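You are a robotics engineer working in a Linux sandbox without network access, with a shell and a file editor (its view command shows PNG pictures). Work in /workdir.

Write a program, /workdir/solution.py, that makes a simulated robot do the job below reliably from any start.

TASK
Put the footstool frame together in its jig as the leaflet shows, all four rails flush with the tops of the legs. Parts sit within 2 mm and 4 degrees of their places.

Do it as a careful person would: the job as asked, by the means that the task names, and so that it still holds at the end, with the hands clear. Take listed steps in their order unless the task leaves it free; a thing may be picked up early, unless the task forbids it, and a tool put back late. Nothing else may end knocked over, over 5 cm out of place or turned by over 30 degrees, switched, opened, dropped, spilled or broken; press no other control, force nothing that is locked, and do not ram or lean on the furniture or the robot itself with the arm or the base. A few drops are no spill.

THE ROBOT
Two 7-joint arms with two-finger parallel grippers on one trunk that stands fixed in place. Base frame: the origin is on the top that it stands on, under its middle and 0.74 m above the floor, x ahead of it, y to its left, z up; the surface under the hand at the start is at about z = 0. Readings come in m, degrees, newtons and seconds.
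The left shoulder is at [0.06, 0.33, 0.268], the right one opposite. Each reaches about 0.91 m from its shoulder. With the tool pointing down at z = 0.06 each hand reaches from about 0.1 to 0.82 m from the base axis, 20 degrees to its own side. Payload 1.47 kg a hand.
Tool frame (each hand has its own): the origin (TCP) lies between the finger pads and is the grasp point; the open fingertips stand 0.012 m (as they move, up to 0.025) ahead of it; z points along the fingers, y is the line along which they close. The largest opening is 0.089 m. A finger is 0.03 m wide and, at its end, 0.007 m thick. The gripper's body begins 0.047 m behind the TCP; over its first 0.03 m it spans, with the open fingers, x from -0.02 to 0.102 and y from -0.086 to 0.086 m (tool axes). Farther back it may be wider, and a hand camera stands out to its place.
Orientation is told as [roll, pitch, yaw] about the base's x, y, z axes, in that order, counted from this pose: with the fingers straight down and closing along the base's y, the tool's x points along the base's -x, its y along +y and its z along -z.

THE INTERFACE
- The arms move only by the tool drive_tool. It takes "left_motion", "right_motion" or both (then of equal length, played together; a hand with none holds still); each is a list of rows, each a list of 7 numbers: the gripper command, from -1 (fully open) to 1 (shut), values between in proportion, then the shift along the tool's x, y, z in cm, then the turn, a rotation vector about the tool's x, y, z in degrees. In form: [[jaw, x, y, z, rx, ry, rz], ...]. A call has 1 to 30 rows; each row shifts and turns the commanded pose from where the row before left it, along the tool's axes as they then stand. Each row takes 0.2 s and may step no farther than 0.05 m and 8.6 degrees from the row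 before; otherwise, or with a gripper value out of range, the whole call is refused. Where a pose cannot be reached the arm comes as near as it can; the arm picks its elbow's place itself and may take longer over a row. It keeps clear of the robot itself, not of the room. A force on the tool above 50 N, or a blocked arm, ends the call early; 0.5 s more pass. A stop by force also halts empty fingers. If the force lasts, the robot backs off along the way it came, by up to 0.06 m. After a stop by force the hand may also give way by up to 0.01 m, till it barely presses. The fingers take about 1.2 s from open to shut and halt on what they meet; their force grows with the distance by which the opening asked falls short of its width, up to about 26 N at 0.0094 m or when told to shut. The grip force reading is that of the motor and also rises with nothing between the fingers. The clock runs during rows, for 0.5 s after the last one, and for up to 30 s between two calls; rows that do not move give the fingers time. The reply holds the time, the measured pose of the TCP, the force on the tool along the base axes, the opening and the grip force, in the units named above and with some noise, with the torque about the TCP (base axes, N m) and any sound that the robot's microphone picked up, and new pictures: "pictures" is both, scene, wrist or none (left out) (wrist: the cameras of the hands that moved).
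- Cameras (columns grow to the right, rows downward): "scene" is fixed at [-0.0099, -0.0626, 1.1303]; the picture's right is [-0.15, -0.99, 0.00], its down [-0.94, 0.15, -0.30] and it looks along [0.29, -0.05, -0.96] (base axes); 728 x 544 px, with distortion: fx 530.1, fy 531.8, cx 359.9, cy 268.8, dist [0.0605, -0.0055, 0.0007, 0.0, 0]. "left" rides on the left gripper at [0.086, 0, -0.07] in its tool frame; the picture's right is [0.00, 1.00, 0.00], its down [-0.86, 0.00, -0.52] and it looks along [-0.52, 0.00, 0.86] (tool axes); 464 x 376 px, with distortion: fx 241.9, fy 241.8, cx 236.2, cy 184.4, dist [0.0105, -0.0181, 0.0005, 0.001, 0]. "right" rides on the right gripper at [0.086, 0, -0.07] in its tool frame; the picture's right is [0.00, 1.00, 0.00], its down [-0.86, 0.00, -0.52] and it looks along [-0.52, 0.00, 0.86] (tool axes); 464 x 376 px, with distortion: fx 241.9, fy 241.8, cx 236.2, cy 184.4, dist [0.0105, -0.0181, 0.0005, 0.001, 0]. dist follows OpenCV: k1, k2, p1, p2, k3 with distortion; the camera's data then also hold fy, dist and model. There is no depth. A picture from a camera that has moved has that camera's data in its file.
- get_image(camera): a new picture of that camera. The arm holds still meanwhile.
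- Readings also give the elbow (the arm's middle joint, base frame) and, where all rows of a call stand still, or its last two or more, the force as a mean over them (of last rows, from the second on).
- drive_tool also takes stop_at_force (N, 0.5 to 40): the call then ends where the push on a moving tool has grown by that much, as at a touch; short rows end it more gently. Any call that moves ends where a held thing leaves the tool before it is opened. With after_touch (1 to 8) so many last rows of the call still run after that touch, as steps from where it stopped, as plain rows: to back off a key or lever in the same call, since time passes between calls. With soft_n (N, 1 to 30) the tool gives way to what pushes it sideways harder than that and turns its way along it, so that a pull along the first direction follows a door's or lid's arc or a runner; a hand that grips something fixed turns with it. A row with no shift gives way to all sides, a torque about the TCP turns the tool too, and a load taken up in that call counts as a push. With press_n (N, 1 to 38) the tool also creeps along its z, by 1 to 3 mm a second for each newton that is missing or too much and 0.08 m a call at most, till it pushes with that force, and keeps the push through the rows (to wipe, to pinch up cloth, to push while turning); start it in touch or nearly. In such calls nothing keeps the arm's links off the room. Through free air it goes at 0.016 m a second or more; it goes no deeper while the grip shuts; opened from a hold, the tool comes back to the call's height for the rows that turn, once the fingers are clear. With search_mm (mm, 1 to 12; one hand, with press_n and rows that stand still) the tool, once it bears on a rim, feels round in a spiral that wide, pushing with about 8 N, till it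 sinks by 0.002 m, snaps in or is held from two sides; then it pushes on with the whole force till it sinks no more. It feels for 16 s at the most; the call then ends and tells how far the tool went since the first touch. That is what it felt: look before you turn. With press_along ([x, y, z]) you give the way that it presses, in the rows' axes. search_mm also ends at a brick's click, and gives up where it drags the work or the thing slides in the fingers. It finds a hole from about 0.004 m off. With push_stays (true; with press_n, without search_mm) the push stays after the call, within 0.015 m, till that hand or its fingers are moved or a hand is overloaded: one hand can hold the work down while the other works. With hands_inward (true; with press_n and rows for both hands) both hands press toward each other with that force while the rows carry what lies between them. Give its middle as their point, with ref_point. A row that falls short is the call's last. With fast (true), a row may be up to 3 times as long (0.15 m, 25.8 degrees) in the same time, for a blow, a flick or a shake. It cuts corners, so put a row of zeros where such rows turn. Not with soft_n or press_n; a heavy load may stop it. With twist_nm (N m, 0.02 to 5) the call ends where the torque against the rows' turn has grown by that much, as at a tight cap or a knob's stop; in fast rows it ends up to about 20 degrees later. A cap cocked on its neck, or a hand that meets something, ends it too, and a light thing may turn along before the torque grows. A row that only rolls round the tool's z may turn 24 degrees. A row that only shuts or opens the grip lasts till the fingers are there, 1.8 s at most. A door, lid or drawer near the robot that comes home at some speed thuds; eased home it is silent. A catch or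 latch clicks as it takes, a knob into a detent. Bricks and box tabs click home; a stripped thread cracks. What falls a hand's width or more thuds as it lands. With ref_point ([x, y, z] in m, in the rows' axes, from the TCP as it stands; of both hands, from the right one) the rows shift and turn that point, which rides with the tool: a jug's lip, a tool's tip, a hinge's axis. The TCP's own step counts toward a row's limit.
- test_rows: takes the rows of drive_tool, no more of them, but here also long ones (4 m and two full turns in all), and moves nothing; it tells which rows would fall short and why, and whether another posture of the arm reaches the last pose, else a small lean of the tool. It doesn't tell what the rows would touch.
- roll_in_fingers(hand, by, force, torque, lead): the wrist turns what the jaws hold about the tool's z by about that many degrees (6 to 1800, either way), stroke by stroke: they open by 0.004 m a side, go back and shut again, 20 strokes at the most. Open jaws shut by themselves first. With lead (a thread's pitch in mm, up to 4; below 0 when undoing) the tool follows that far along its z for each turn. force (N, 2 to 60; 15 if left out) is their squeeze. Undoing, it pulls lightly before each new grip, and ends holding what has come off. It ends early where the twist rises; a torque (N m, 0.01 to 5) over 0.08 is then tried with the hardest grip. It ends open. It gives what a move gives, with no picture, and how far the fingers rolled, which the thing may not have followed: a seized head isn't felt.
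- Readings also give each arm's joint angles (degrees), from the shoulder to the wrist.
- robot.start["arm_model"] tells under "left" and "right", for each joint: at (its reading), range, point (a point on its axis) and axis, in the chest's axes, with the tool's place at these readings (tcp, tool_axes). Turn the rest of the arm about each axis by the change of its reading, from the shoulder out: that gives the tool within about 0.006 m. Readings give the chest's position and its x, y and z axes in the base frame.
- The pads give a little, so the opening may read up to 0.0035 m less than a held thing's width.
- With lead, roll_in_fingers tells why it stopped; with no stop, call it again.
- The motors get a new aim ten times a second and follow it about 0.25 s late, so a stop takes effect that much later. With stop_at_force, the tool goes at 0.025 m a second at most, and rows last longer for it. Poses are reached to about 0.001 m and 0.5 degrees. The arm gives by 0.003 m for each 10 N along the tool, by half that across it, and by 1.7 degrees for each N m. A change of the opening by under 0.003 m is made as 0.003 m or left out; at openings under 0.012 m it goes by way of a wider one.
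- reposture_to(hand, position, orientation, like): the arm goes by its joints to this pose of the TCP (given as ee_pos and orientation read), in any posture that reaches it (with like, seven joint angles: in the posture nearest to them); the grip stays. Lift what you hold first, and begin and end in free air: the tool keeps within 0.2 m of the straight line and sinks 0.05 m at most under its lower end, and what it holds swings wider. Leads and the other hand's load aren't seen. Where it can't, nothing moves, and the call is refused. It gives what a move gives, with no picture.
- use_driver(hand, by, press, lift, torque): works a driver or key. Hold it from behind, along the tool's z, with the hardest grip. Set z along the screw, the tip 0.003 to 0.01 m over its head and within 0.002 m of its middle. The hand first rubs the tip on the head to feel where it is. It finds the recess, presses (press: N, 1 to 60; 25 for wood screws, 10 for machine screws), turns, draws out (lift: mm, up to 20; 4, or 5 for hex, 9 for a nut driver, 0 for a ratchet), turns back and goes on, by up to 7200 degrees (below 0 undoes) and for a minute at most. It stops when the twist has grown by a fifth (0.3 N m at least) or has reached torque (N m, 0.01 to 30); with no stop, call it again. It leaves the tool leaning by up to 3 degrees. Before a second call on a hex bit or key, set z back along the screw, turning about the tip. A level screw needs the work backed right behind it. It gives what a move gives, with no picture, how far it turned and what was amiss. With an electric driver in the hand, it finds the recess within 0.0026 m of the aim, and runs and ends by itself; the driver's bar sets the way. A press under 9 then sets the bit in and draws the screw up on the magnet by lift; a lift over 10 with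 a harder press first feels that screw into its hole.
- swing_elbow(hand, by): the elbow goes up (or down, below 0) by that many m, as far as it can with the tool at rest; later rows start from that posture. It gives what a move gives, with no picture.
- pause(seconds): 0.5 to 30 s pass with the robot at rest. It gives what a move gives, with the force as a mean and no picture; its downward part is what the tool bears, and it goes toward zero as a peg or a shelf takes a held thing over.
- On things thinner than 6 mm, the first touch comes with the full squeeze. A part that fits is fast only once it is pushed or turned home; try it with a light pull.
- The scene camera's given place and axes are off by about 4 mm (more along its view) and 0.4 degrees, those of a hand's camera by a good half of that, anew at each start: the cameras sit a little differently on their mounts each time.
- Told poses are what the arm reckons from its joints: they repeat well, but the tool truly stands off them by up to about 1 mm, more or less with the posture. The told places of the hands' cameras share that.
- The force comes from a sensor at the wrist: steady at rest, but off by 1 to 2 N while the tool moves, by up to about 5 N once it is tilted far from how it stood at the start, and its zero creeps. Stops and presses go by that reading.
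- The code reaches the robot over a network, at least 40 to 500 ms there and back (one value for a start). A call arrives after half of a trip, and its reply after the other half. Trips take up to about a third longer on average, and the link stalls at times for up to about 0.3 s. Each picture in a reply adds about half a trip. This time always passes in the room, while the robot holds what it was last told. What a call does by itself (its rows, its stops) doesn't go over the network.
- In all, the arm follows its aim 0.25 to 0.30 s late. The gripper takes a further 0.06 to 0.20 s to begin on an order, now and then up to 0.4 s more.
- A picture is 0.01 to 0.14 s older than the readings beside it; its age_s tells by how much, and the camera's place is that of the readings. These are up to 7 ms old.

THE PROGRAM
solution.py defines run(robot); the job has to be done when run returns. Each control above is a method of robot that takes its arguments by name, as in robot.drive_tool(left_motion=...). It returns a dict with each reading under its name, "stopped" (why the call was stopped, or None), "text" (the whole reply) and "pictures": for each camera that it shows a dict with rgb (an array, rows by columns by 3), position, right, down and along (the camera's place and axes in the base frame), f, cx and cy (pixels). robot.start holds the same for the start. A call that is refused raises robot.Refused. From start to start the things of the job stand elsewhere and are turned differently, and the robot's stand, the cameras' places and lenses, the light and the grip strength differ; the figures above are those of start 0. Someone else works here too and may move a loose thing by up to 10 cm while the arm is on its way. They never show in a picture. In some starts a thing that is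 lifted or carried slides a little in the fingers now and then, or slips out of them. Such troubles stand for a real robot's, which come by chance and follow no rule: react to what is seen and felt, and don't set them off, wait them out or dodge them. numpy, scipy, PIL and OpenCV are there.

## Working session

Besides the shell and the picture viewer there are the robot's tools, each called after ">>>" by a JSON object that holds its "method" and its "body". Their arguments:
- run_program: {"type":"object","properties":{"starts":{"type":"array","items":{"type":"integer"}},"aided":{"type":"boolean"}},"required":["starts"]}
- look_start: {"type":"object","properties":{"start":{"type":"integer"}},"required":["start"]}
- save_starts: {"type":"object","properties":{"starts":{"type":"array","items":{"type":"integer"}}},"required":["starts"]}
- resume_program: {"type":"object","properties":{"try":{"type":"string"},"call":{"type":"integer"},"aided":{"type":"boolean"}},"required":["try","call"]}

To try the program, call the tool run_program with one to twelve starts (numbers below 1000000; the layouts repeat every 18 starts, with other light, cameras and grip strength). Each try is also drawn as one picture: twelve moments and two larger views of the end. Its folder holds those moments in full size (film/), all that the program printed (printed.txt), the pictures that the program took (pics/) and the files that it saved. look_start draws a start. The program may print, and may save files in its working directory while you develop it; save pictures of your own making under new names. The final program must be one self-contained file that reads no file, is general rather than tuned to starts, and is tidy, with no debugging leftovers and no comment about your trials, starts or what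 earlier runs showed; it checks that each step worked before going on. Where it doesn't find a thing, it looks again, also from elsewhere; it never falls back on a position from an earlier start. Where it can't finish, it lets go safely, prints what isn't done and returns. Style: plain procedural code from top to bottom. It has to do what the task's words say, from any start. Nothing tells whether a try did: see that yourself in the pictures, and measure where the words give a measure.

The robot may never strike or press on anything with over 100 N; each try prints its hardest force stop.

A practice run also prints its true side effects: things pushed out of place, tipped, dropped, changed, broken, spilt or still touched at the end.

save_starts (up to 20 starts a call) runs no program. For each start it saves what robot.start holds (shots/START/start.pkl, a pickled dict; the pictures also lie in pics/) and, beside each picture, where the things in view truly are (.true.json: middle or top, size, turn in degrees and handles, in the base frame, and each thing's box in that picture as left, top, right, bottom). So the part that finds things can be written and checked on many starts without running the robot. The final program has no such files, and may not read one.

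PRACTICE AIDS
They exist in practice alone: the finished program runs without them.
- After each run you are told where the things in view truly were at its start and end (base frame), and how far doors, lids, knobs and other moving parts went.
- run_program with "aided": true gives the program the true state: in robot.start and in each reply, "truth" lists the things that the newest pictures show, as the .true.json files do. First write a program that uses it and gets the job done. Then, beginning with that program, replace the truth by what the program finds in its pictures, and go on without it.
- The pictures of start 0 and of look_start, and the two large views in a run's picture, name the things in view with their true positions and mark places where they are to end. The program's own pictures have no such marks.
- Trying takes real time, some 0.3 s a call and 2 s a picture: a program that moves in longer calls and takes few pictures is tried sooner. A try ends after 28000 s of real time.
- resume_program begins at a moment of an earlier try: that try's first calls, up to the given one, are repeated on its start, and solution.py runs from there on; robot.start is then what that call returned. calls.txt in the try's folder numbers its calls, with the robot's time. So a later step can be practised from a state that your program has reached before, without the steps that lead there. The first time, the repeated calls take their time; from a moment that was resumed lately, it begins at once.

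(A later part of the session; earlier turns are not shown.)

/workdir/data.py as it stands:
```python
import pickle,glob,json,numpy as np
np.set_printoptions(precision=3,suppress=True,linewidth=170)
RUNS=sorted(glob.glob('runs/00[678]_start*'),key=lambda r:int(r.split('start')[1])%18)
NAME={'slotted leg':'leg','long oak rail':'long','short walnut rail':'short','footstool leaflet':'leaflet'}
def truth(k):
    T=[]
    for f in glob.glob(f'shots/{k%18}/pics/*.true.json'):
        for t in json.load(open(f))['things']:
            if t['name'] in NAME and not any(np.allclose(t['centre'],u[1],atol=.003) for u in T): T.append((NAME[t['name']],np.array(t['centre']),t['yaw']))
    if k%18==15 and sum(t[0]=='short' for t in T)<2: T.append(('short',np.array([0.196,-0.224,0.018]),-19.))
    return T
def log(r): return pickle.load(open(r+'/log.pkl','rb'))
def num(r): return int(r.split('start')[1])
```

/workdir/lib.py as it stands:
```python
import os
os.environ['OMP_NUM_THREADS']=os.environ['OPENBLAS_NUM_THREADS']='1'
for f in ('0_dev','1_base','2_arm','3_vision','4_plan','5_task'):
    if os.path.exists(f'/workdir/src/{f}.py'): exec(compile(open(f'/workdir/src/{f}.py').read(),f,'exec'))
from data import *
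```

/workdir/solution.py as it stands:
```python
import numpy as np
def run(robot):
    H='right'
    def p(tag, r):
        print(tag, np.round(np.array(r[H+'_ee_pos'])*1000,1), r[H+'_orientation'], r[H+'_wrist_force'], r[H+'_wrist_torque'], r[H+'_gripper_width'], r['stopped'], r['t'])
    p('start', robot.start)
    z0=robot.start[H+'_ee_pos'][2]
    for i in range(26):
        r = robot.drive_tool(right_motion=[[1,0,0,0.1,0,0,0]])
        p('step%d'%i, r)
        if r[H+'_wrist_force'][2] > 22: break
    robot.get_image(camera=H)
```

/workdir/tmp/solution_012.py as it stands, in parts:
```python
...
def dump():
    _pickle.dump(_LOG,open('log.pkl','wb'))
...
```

```bash
cd /workdir && cp tmp/solution_012.py solution.py && python -c "
import cv2; print(cv2.__version__, hasattr(cv2,'createLineSegmentDetector')); print(cv2.createLineSegmentDetector())" && cat > scenes.py <<'EOF'
# offline test scenes: (name, job, views, truth list)
from lib import *
def tours(r):
    L=log(r); out=[]; cur=[]
    for e in L:
        if e['tag']=='tour' and not (len(cur)>=10 and e['hand']=='left' and cur[-1]['hand']=='right'): cur.append(e)
        else:
            if cur: out.append(cur)
            cur=[e] if e['tag']=='tour' else []
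    if cur: out.append(cur)
    return out
def slim(r,ks):
    T=tours(r)
    for k in ks:
        pickle.dump(T[k],open(f'tmp/scene_{r.split("/")[1]}_{k}.pkl','wb'))
    print(r,[(k,len(t),round(t[0]['reading']['t'])) for k,t in enumerate(T)])
if __name__=='__main__':
    slim('runs/012_start1',[1,2,3,4,5]); slim('runs/012_start2',[1,2,3,4]); slim('runs/012_start0',[1,2,5]); slim('runs/012_start9',[1])
EOF
python scenes.py; du -sh runs/012*; df -h /workdir | tail -1
```

```text
4.12.0 True
< cv2.LineSegmentDetector 0x7f9a58158bf0>
runs/012_start1 [(0, 12, 14), (1, 12, 202), (2, 12, 355), (3, 12, 752), (4, 12, 882), (5, 12, 1004), (6, 12, 1123), (7, 12, 1252), (8, 12, 1384), (9, 12, 1511), (10, 12, 1605), (11, 12, 1724), (12, 12, 1819)]
runs/012_start2 [(0, 12, 13), (1, 12, 146), (2, 12, 239), (3, 12, 512), (4, 12, 603), (5, 12, 710), (6, 12, 808), (7, 12, 916), (8, 12, 1009), (9, 12, 1123), (10, 12, 1219), (11, 12, 1325), (12, 12, 1419), (13, 12, 1525), (14, 12, 1622), (15, 12, 1730), (16, 12, 1825), (17, 12, 1928), (18, 12, 2022), (19, 12, 2130), (20, 12, 2224), (21, 12, 2343), (22, 12, 2436), (23, 12, 2547), (24, 12, 2641), (25, 12, 2745), (26, 12, 2838), (27, 12, 2944), (28, 12, 3038), (29, 12, 3147), (30, 12, 3240), (31, 12, 3350), (32, 12, 3445), (33, 12, 3552), (34, 12, 3646), (35, 12, 3751), (36, 12, 3846), (37, 12, 3953), (38, 12, 4048), (39, 12, 4155), (40, 12, 4252), (41, 12, 4362), (42, 12, 4451), (43, 12, 4561), (44, 12, 4655), (45, 12, 4763), (46, 12, 4861)]
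runs/012_start0 [(0, 12, 14), (1, 12, 600), (2, 12, 852), (3, 12, 1093), (4, 12, 1354), (5, 12, 1593), (6, 12, 1834), (7, 12, 2072), (8, 12, 2316), (9, 12, 2569), (10, 12, 2819), (11, 12, 3052), (12, 12, 3310), (13, 12, 3576), (14, 12, 3823), (15, 12, 4079), (16, 12, 4319)]
runs/012_start9 [(0, 12, 14), (1, 12, 565)]
371M	runs/012_start0
159M	runs/012_start1
461M	runs/012_start2
56M	runs/012_start9
/dev/vda        252G  3.0G   79G   4% /
```

```bash
cd /workdir && ls && ls src tmp | head -100 && wc -l src/*.py && cat src/0_dev.py src/1_base.py
```

```text
build.sh
d1.py
d2.py
d3.py
data.py
kin.py
kin0.py
lib.py
lib0.py
mont.py
p1.py
p2.py
pics
runs
s1.py
s2.py
s3.py
s4.py
scenes.py
shots
solution.py
src
start0
study.py
t1.py
tmp
v1.py
v2.py
v3.py
v4.py
v5.py
src:
0_dev.py
1_base.py
2_arm.py
3_vision.py
4_plan.py
5_task.py
t_survey.py

tmp:
a.png
a.txt
b.txt
cal0.pkl
cal9.pkl
free.png
job0.pkl
job1.pkl
job10.pkl
job11.pkl
job12.pkl
job13.pkl
job14.pkl
job15.pkl
job16.pkl
job17.pkl
job2.pkl
job3.pkl
job4.pkl
job5.pkl
job6.pkl
job7.pkl
job8.pkl
job9.pkl
m.png
m0.png
m1.png
m2.png
n.png
scene_012_start0_1.pkl
scene_012_start0_2.pkl
scene_012_start0_5.pkl
scene_012_start1_1.pkl
scene_012_start1_2.pkl
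scene_012_start1_3.pkl
scene_012_start1_4.pkl
scene_012_start1_5.pkl
scene_012_start2_1.pkl
scene_012_start2_2.pkl
scene_012_start2_3.pkl
scene_012_start2_4.pkl
scene_012_start9_1.pkl
solution_009.py
solution_012.py
   15 src/0_dev.py
  182 src/1_base.py
  319 src/2_arm.py
  349 src/3_vision.py
  196 src/4_plan.py
  421 src/5_task.py
   18 src/t_survey.py
 1500 total
import time as _time, pickle as _pickle
_T0=_time.time(); _LOG=[]; _JOB={}
def note(*a):
    t=_JOB['job']['reading']['t'] if 'job' in _JOB else 0
    print('[%.0f|%.0f]'%(t,_time.time()-_T0),*a,flush=True)
def show(p):
    import numpy as np
    from scipy.spatial.transform import Rotation
    return '(%.1f %.1f %.1f | %.2f %.2f %.2f)'%(*(p[:3,3]*1000),*Rotation.from_matrix(p[:3,:3]).as_euler('xyz',degrees=True))
def keep(tag,view,job):
    import copy
    _LOG.append({'tag':tag,'hand':view['hand'],'picture':view['lens'],'reading':job['reading'],'opening':job['reading'][view['hand']+'_gripper_width'],
      'job':copy.deepcopy({k:v for k,v in job.items() if k not in('robot','reading')})})
def dump():
    _pickle.dump(_LOG,open('log.pkl','wb'))
"""Assemble the footstool frame: legs into the jig, then the long rails, then the short rails.

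Lengths are in metres, poses are 4x4 matrices in the base frame. Everything is found with the
hand cameras by fitting the edges of box models to the pictures.
"""
import itertools

import cv2
import numpy as np
from scipy import fft
from scipy.spatial.transform import Rotation

HANDS = ("left", "right")
X, Y, Z = np.eye(3)

LEG_WIDTH, LEG_HEIGHT, SLOT = 0.040, 0.150, 0.0131
RAIL_THICK, RAIL_HEIGHT = 0.012, 0.036
RAIL_LENGTH = {"long": 0.274, "short": 0.214}
NOTCH_AT = {"long": 0.105, "short": 0.075}
JIG_TOP, POCKET_FLOOR, POCKET = 0.026, 0.012, 0.0412
FRAME_TOP = POCKET_FLOOR + LEG_HEIGHT
COUNT = {"leg": 4, "long": 2, "short": 2}
NAMES = {"leg": "legs", "long": "long rails", "short": "short rails"}


# ---------------------------------------------------------------- poses and shapes

def shift(x=0.0, y=0.0, z=0.0):
    pose = np.eye(4)
    pose[:3, 3] = x, y, z
    return pose


def turn(axis, degrees):
    pose = np.eye(4)
    pose[:3, :3] = Rotation.from_rotvec(np.asarray(axis) * degrees, degrees=True).as_matrix()
    return pose


def twist(values):
    """A small shift in metres and turn in degrees as a pose."""
    pose = shift(*values[:3])
    pose[:3, :3] = Rotation.from_rotvec(values[3:6], degrees=True).as_matrix()
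    return pose


def inv(pose):
    return np.linalg.inv(pose)


def moved(pose, points):
    """The points in the parent frame of a pose, or of each pose of a stack."""
    return points @ np.swapaxes(pose[..., :3, :3], -1, -2) + pose[..., None, :3, 3]


def raised(pose, by):
    return shift(z=by) @ pose


def heading(pose):
    return np.degrees(np.arctan2(pose[1, 0], pose[0, 0]))


def rotation_between(a, b):
    """Rotation vector in degrees from pose a to pose b, in the axes of a."""
    return Rotation.from_matrix(a[:3, :3].T @ b[:3, :3]).as_rotvec(degrees=True)


def apart(a, b):
    """Distance and angle in degrees between two poses."""
    return np.linalg.norm(a[:3, 3] - b[:3, 3]), np.linalg.norm(rotation_between(a, b))


def close(a, b, distance, degrees):
    return bool(np.all(np.less(apart(a, b), (distance, degrees))))


def between(a, b, step, degrees):
    """Evenly spaced poses after a, up to and including b."""
    distance, angle = apart(a, b)
    count = max(1, int(np.ceil(max(distance / step, angle / degrees) - 1e-6)))
    share = np.arange(1, count + 1)[:, None] / count
    poses = np.tile(np.eye(4), (count, 1, 1))
    poses[:, :3, :3] = a[:3, :3] @ Rotation.from_rotvec(share * rotation_between(a, b), degrees=True).as_matrix()
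    poses[:, :3, 3] = a[:3, 3] + share * (b[:3, 3] - a[:3, 3])
    return poses


DOWN = turn(Y, 180)


def box(xs, ys, zs):
    return np.sort(np.array([xs, ys, zs], float).T, axis=0)


def inside(boxes, points):
    points = points[..., None, :]
    return ((points > boxes[:, 0]) & (points < boxes[:, 1])).all(-1).any(-1)


def skin(boxes, spacing):
    """Points on the surface of a union of boxes."""
    points = []
    for low, high in boxes:
        axes = [np.linspace(a, b, int(np.ceil((b - a) / spacing)) + 1) for a, b in zip(low, high)]
        points.append(np.stack(np.meshgrid(*axes), -1).reshape(-1, 3))
    points = np.vstack(points)
    return points[~inside(boxes + [[[1e-5], [-1e-5]]], points)]


def make_shape(boxes, spacing):
    """A union of boxes with sample points along its edges."""
    boxes = np.array(boxes)
    cuts = [np.unique(boxes[:, :, k].round(6)) for k in range(3)]
    points, tangents, outwards, edges = [], [], [], []
    for k in range(3):
        u, v = (k + 1) % 3, (k + 2) % 3
        corners = np.array([a * np.eye(3)[u] + b * np.eye(3)[v] for a in (-1, 1) for b in (-1, 1)])
        for (start, end), a, b in itertools.product(zip(cuts[k], cuts[k][1:]), cuts[u], cuts[v]):
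            middle = np.zeros(3)
            middle[[k, u, v]] = (start + end) / 2, a, b
            filled = inside(boxes, middle + 1e-4 * corners)
            if filled.sum() in (1, 3):
                count = max(4, int((end - start) / spacing))
                for along in np.linspace(start + 0.002, end - 0.002, count):
                    middle[k] = along
                    points.append(middle.copy())
                    tangents.append(np.eye(3)[k])
                    outwards.append(-corners[filled].sum(0))
                    edges.append((k, a, b))
    bounds = np.array([boxes[:, 0].min(0), boxes[:, 1].max(0)])
    return {"boxes": boxes, "bounds": bounds, "points": np.array(points), "tangents": np.array(tangents),
            "outwards": np.array(outwards), "edge": np.unique(edges, axis=0, return_inverse=True)[1].ravel()}


def leg_shape():
    side, top = LEG_WIDTH / 2, LEG_HEIGHT / 2
    prongs = [box((a * SLOT / 2, a * side), (b * SLOT / 2, b * side), (-top, top)) for a in (-1, 1) for b in (-1, 1)]
    return make_shape([box((-side, side), (-side, side), (-top, top - RAIL_HEIGHT))] + prongs, 0.005)


def rail_shape(kind):
    """A rail as it sits in the frame: long ones with the notches up, short ones with them down."""
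    end, notch, top = RAIL_LENGTH[kind] / 2, NOTCH_AT[kind], RAIL_HEIGHT / 2
    thick = (-RAIL_THICK / 2, RAIL_THICK / 2)
    spine = box((-end, end), thick, (0, -top if kind == "long" else top))
    spans = [(-end, -notch - SLOT / 2), (SLOT / 2 - notch, notch - SLOT / 2), (notch + SLOT / 2, end)]
    return make_shape([spine] + [box(span, thick, (-top, top)) for span in spans], 0.005)


def jig_shape():
    def strips(end, pocket):
        return [(-end, -pocket - POCKET / 2), (POCKET / 2 - pocket, pocket - POCKET / 2), (pocket + POCKET / 2, end)]
    xs, ys = (-0.12, 0.12), (-0.15, 0.15)
    boxes = [box(xs, ys, (0, POCKET_FLOOR))]
    boxes += [box(strip, ys, (0, JIG_TOP)) for strip in strips(0.12, NOTCH_AT["short"])]
    boxes += [box(xs, strip, (0, JIG_TOP)) for strip in strips(0.15, NOTCH_AT["long"])]
    return make_shape(boxes, 0.005)


SHAPES = {"leg": leg_shape(), "long": rail_shape("long"), "short": rail_shape("short"), "jig": jig_shape(),
          "leaflet": make_shape([box((0, 0.003), (-0.21, 0.21), (0, 0.305))], 0.01)}
LEAFLET_LEAN = 30
LEAFLET_FOOT = box((0, 0.19), (-0.21, 0.21), (-0.005, 0.0))


def fingertip(opening):
    """How far the fingertips stand ahead of the TCP."""
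    return np.sqrt(0.055 ** 2 - (opening / 2 - 0.0095) ** 2) - 0.030


def finger_boxes(opening):
    tip, pad = fingertip(opening), opening / 2
    sections = [(0.015, 0.0, 0.007, 0.0, 0.009), (0.015, 0.0, 0.013, 0.009, 0.045),
                (0.019, -0.001, 0.022, 0.045, 0.058), (0.019, -0.006, 0.046, 0.058, 0.095)]
    return np.array([box((-half, half), (side * (pad + near), side * (pad + far)), (tip - low, tip - high))
                     for side in (-1, 1) for half, near, far, low, high in sections])


PALM = np.array([box((-0.030, 0.030), (-0.052, 0.052), (-0.080, -0.047)),
                 box((-0.055, 0.045), (-0.055, 0.055), (-0.150, -0.080)),
                 box((0.040, 0.104), (-0.015, 0.015), (-0.125, -0.052))])
```

```bash
cd /workdir && cat src/2_arm.py
```

```text
# ---------------------------------------------------------------- kinematics

def arm_model(start, hand):
    """Joint axes and tool pose of an arm with all joints at zero."""
    model, chest = start["arm_model"][hand], shift(*start["chest position"])
    back, points, axes = np.eye(4), [], []
    for angle, point, axis in zip(model["at"], np.array(model["point"]), np.array(model["axis"])):
        axis = axis / np.linalg.norm(axis)
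        points.append(moved(chest @ back, point[None])[0])
        axes.append(back[:3, :3] @ axis)
        back = back @ shift(*point) @ turn(axis, -angle) @ shift(*-point)
    tool = shift(*model["tcp"])
    tool[:3, :3] = Rotation.from_matrix(np.transpose(model["tool_axes"])).as_matrix()
    return {"points": np.array(points), "axes": np.array(axes), "tool": chest @ back @ tool,
            "limits": np.radians(model["range"]) + np.radians([2, -2])}


def forward(arm, joints):
    """Tool poses, joint points and joint axes for a stack of joint vectors."""
    link = np.tile(np.eye(4), (len(joints), 1, 1))
    points, axes = [], []
    for angle, point, axis in zip(joints.T[:, :, None, None], arm["points"], arm["axes"]):
        points.append(link[:, :3, :3] @ point + link[:, :3, 3])
        axes.append(link[:, :3, :3] @ axis)
        cross = np.cross(np.eye(3), axis)
        step = np.zeros_like(link)
        step[:, :3, :3] = np.eye(3) + np.sin(angle) * cross + (1 - np.cos(angle)) * (cross @ cross)
        step[:, :3, 3] = point - step[:, :3, :3] @ point
        step[:, 3, 3] = 1
        link = link @ step
    return link @ arm["tool"], np.stack(points, 1), np.stack(axes, 1)


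def postures(arm, poses, seeds=None):
    """Elbow-up joint angles for a stack of tool poses, and which of the poses they reach."""
    poses = np.array(poses)
    if seeds is None:
        wrist = poses[:, :3, 3] - 0.2 * poses[:, :3, 2] - arm["points"][0]
        seeds = np.tile([0.0, -0.2, 0.0, 2.1, 0.0, 1.2, 0.0], (len(poses), 1))
        seeds[:, 0] = np.arctan2(wrist[:, 1], wrist[:, 0]) * np.sign(arm["axes"][0, 2])
        tool, _, axes = forward(arm, seeds)
        off = Rotation.from_matrix(poses[:, :3, :3] @ np.swapaxes(tool[:, :3, :3], 1, 2)).as_rotvec()
        seeds[:, 6] = (off * axes[:, 6]).sum(1)
    joints = np.array(seeds, float)
    ease = np.array([1, 1, 0.05, 1, 1, 1, 1])
    for _ in range(40):
        tool, points, axes = forward(arm, joints)
        off = Rotation.from_matrix(poses[:, :3, :3] @ np.swapaxes(tool[:, :3, :3], 1, 2)).as_rotvec()
        error = np.hstack([poses[:, :3, 3] - tool[:, :3, 3], 0.3 * off])
        reached = np.abs(error).max(1) < 3e-4
        if reached.all():
            break
        slopes = np.concatenate([np.cross(axes, tool[:, None, :3, 3] - points), 0.3 * axes], 2) * ease[:, None]
        step = ease * (slopes @ np.linalg.solve(np.swapaxes(slopes, 1, 2) @ slopes + 1e-4 * np.eye(6),
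                                                error[..., None]))[..., 0]
        step /= np.maximum(1, np.abs(step).max(1, keepdims=True) / 0.3)
        joints = np.clip(joints + step, *arm["limits"].T)
    return joints, reached


def arm_balls(arm, joints):
    """Centres of the balls that cover an arm from its foot to its hand, for a stack of joint vectors."""
    tool, points, axes = forward(arm, joints)
    shoulder, upper, elbow, wrist, flange = (points[:, k] for k in (0, 2, 3, 5, 6))
    tip, ahead, beside, camera = (tool[:, :3, k] for k in (3, 2, 1, 0))
    sticks = [(shoulder * [1, 1, 0.1], shoulder, 6), (shoulder - 0.07 * axes[:, 1], shoulder + 0.07 * axes[:, 1], 4),
              (shoulder, upper, 6), (elbow - 0.06 * axes[:, 3], elbow + 0.06 * axes[:, 3], 3),
              (elbow, wrist - 0.1 * axes[:, 4] * np.sign(arm["axes"][4, 2]), 6),
              (wrist - 0.05 * axes[:, 5], wrist + 0.05 * axes[:, 5], 3), (flange - 0.09 * ahead, flange, 3),
              (tip - 0.09 * ahead - 0.03 * beside, tip - 0.09 * ahead + 0.03 * beside, 2),
              (tip - 0.09 * ahead + 0.06 * camera, tip - 0.025 * ahead, 2)]
    return np.concatenate([np.linspace(a, b, count, axis=1) for a, b, count in sticks], 1)


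BALL = 0.052
OVER_PARTS = FRAME_TOP + 0.02
BASE_BALLS, HAND_BALLS = 10, -4


# ---------------------------------------------------------------- clearance

def distance_to_box(points, bounds):
    over = np.maximum(bounds[0] - points, points - bounds[1])
    return np.linalg.norm(np.maximum(over, 0), axis=-1) + np.minimum(over.max(-1), 0)


def obstacles(job, skip=()):
    """Pose and bounds of everything on the table except the parts to skip."""
    found = [(np.eye(4), box((-0.12, 0.09), (-0.04, 0.04), (0.06, 0.12))),
             (np.eye(4), box((-0.05, 0.05), (-0.05, 0.05), (0.0, 0.07))),
             (shift(z=0.1) @ turn(Y, -10), box((-0.08, 0.025), (-0.04, 0.04), (0.0, 0.9)))]
    found += [(shift(*arm["points"][0, :2]), box((-0.1, 0.06), (-0.06, 0.06), (0, 0.012)))
              for arm in job["arms"].values()]
    if job["jig"] is None:
        return found + [(np.eye(4), box((0.2, 1.0), (-1.0, 1.0), (0.0, 0.22)))]
    found.append((job["jig"], SHAPES["jig"]["bounds"]))
    if job["leaflet"] is None:
        found.append((job["jig"], box((0.22, 0.5), (-0.4, 0.4), (0.0, 0.27))))
    else:
        found.append((job["leaflet"], SHAPES["leaflet"]["bounds"]))
        found.append((job["leaflet"] @ turn(Y, -LEAFLET_LEAN), LEAFLET_FOOT))
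    return found + [(part["pose"], SHAPES[part["kind"]]["bounds"]) for part in job["parts"]
                    if part["state"] != "held" and not any(part is other for other in skip)]


def hand_points(opening):
    fingers = finger_boxes(opening)
    return np.vstack([skin(fingers[[0, 1, 4, 5]], 0.008), skin(fingers[[2, 3, 6, 7]], 0.014), skin(PALM, 0.025)])


def load_points(kind, grip):
    return moved(grip, skin(SHAPES[kind]["bounds"][None], 0.012))


def room_for_points(job, hand, poses, points, skip=()):
    """For each tool pose, the least distance from points riding on the tool to the things around."""
    other = other_hand(hand)
    arm, joints = job["arms"][other], joints_of(job, other)[None]
    bodies = [(shift(*ball), np.zeros((2, 3)), BALL) for ball in arm_balls(arm, joints)[0, :HAND_BALLS]]
    bodies += [(forward(arm, joints)[0][0], bounds, 0.003) for bounds in (*PALM, *finger_boxes(opening_of(job, other)))]
    bodies += [(pose, bounds, 0.0) for pose, bounds in obstacles(job, skip)]
    cloud = moved(np.array(poses), points)
    room = cloud[..., 2].min(1) + 0.004
    centre, radius = cloud.mean(1), np.linalg.norm(points - points.mean(0), axis=1).max()
    for pose, bounds, margin in bodies:
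        near = distance_to_box(moved(inv(pose), centre), bounds) < radius + margin + 0.04
        if near.any():
            room[near] = np.minimum(room[near], distance_to_box(moved(inv(pose), cloud[near]), bounds).min(1) - margin)
    return room


def room_for_arm(job, hand, joints, points):
    """For each joint vector, the least room around the links, and between the tool's points and the arm's base."""
    arm, other = job["arms"][hand], other_hand(hand)
    balls = arm_balls(arm, joints)
    links = balls[:, BASE_BALLS:HAND_BALLS]
    room = links[..., 2].min(1) - BALL
    for pose, bounds in obstacles(job):
        room = np.minimum(room, distance_to_box(moved(inv(pose), links), bounds).min(1) - BALL)
    others = arm_balls(job["arms"][other], joints_of(job, other)[None])[0]
    room = np.minimum(room, np.linalg.norm(links[:, :, None] - others, axis=3).min((1, 2)) - 2 * BALL - 0.01)
    cloud = moved(forward(arm, joints)[0], points[::3])
    own = np.linalg.norm(cloud[:, :, None] - balls[:, None, :BASE_BALLS], axis=3).min((1, 2)) - BALL
    return np.minimum(room, own)


def riders(job, hand):
    """Points of the hand as it is now, and of what it holds."""
    points = hand_points(max(opening_of(job, hand), 0.01))
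    load = job["load"][hand]
    return points if load is None else np.vstack([points, load_points(load["kind"], load["grip"])])


def polyline(poses, step=0.015, degrees=6):
    return np.concatenate([[poses[0]]] + [between(a, b, step, degrees) for a, b in zip(poses, poses[1:])])


def plan_route(job, hand, start, goal):
    """Waypoints to the goal: up as little as needed, across, and down. None if there is no clear way."""
    arm, points, skip = job["arms"][hand], riders(job, hand), [job["load"][hand]]
    end_room = room_for_points(job, hand, [start, goal], points, skip)
    clear = [OVER_PARTS - moved(pose, points)[:, 2].min() for pose in (start, goal)]
    if np.linalg.norm((start - goal)[:2, 3]) < 0.03 and apart(start, goal)[1] < 10:
        clear = [goal[2, 3] - start[2, 3], start[2, 3] - goal[2, 3]]
    for more in (0.0, 0.03, 0.06, 0.1, 0.14, 0.19, 0.25, 0.32):
        ends = [raised(pose, max(0, lift + more)) for pose, lift in zip((start, goal), clear)]
        joints, reached = postures(arm, ends)
        if not reached.all():
            break
        count = int(np.abs(joints[1] - joints[0]).max() / 0.35) + 2
        swing = forward(arm, np.linspace(joints[0], joints[1], count))[0][1:-1]
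        straight = swing.copy()
        straight[:, :3, 3] = np.linspace(ends[0][:3, 3], ends[1][:3, 3], count)[1:-1]
        swing[:, 2, 3] = np.maximum(swing[:, 2, 3], straight[:, 2, 3])
        for middle in (straight, swing):
            across = [ends[0], *middle, ends[1]]
            path = polyline([start] + across + [goal])
            from_ends = np.linalg.norm(path[:, None, :2, 3] - [start[:2, 3], goal[:2, 3]], axis=2)
            wanted = np.minimum(0.02, (np.minimum(end_room, 0.02) * 0.6 - 0.001 + 0.3 * from_ends).min(1))
            if (room_for_points(job, hand, path, points, skip) < wanted).any():
                continue
            along, reached = postures(arm, path[::2])
            if reached.all() and np.abs(np.diff(along, axis=0)).max(initial=0) < 0.8 \
                    and room_for_arm(job, hand, along, points).min() > 0.004:
                return across + [goal]
    return None


# ---------------------------------------------------------------- moving

def other_hand(hand):
    return HANDS[hand == "left"]


def tool_of(job, hand):
    pose = shift(*job["reading"][hand + "_ee_pos"])
    pose[:3, :3] = Rotation.from_euler("xyz", job["reading"][hand + "_orientation"], degrees=True).as_matrix()
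    return pose @ DOWN


def joints_of(job, hand):
    return np.radians(job["reading"][hand + "_joint angles"])


def opening_of(job, hand):
    return job["reading"][hand + "_gripper_width"]


def force_of(job, hand):
    return np.array(job["reading"][hand + "_wrist_force"])


def rows_along(path, jaw):
    return [[float(value) for value in (jaw, *100 * (inv(a) @ b)[:3, 3], *rotation_between(a, b))]
            for a, b in zip(path, path[1:])]


def take_reading(job, hand, reply, path):
    """Keep the reply to a move and work out where on its path the commanded pose is; returns whether it arrived."""
    job["reading"] = reply
    tool, aim = tool_of(job, hand), path[-1]
    arrived = not reply["stopped"] and close(tool, aim, 0.004, 1.5)
    if not arrived:
        note('not arrived', hand, np.round(apart(tool, aim), 4), reply["stopped"])  # dev
        line = polyline(path, 0.0005, 1)
        aim = line[np.linalg.norm(line[:, :3, 3] - tool[:3, 3], axis=1).argmin()]
    drift = np.append((inv(aim) @ tool)[:3, 3], rotation_between(aim, tool))
    job["aim"][hand] = aim @ twist(0.15 * drift) if arrived or close(tool, aim, 0.0012, 0.5) else tool
    return arrived


def drive(job, hand, waypoints, step=0.04, degrees=7.0, **options):
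    """Move the tool through the waypoints; returns whether it arrived."""
    poses = [job["aim"][hand]]
    for waypoint in waypoints:
        if waypoint is waypoints[-1] or not close(poses[-1], waypoint, 0.002, 0.5):
            poses += list(between(poses[-1], waypoint, step, degrees))
    for first in range(1, len(poses), 30):
        path = [job["aim"][hand]] + poses[first:first + 30]
        reply = job["robot"].drive_tool(**{hand + "_motion": rows_along(path, job["jaw"][hand])}, **options)
        if not take_reading(job, hand, reply, path):
            return False
    return True


def in_reach(job, hand, waypoints):
    """Ask the robot whether it can follow the waypoints from where it stands."""
    rows = rows_along(polyline([job["aim"][hand]] + list(waypoints), 0.5, 90), job["jaw"][hand])
    try:
        text = job["robot"].test_rows(**{hand + "_motion": rows[:30]})["text"]
        if "short" in text: note('out of reach', hand, text)  # dev
        return "short" not in text
    except job["robot"].Refused:
        return False


def set_jaw(job, hand, opening):
    """Open the fingers to a width; an opening of zero grips."""
    job["jaw"][hand] = float(np.clip(1 - 2 * opening / 0.0888, -1, 1))
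    job["reading"] = job["robot"].drive_tool(**{hand + "_motion": [[job["jaw"][hand], 0, 0, 0, 0, 0, 0]]})


def reposture(job, hand, goal):
    """Go by the joints to the elbow-up posture for a pose; both ends must be high in free air."""
    joints, reached = postures(job["arms"][hand], [goal])
    if not reached[0]:
        return False
    orientation = Rotation.from_matrix((goal @ DOWN)[:3, :3]).as_euler("xyz", degrees=True)
    try:
        reply = job["robot"].reposture_to(hand=hand, position=goal[:3, 3].tolist(), orientation=orientation.tolist(),
                                          like=np.degrees(joints[0]).tolist())
    except job["robot"].Refused:
        return False
    return take_reading(job, hand, reply, [goal])


def ease_elbow(job, hand):
    """Bring the elbow back up to the posture that the plans reckon with, the tool staying where it is."""
    if abs(np.degrees(joints_of(job, hand)[2])) > 10:
        before = np.degrees(joints_of(job, hand))  # dev
        try:
            take_reading(job, hand, job["robot"].swing_elbow(hand=hand, by=0.1), [job["aim"][hand]])
        except job["robot"].Refused as e:
            note('swing refused', e)  # dev
            pass
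        note('elbow', before, np.degrees(joints_of(job, hand)), np.round(apart(tool_of(job, hand), job["aim"][hand]), 4))  # dev


def follow_route(job, hand, goal):
    route = plan_route(job, hand, job["aim"][hand], goal)
    step = 0.04 if job["load"][hand] is None else 0.03
    if route is None or not in_reach(job, hand, route[:-1]) or not drive(job, hand, route[:-1], step):
        return False
    ease_elbow(job, hand)
    return close(route[-2], goal, 1e-4, 0.01) or in_reach(job, hand, [goal]) and drive(job, hand, [goal], step)


def travel(job, hand, goal):
    """Go to a pose clear of everything known, if need be by way of a place high in front; returns whether it arrived."""
    if follow_route(job, hand, goal):
        return True
    if job["reading"]["stopped"]:
        return False
    for swing, spin in itertools.product((20, -20), (0, 90, -90)):
        hub = pose_by_base(job, hand, swing, 0.36, 0.42, spin)
        note('hub', hand, swing, spin)  # dev
        if plan_route(job, hand, hub, goal) is not None and follow_route(job, hand, hub):
            return follow_route(job, hand, goal)
    return False


def pose_by_base(job, hand, swing, radius, height, spin=0.0, lean=0.0):
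    """A tool pose told from the arm's own base; swing is toward the other arm, spin 0 has the camera outermost."""
    base = job["arms"][hand]["points"][0]
    inward = -np.sign(base[1])
    return (shift(*base[:2]) @ turn(Z, inward * swing) @ shift(radius, 0, height) @ turn(Z, 180 + inward * spin)
            @ turn(Y, lean) @ DOWN)
```

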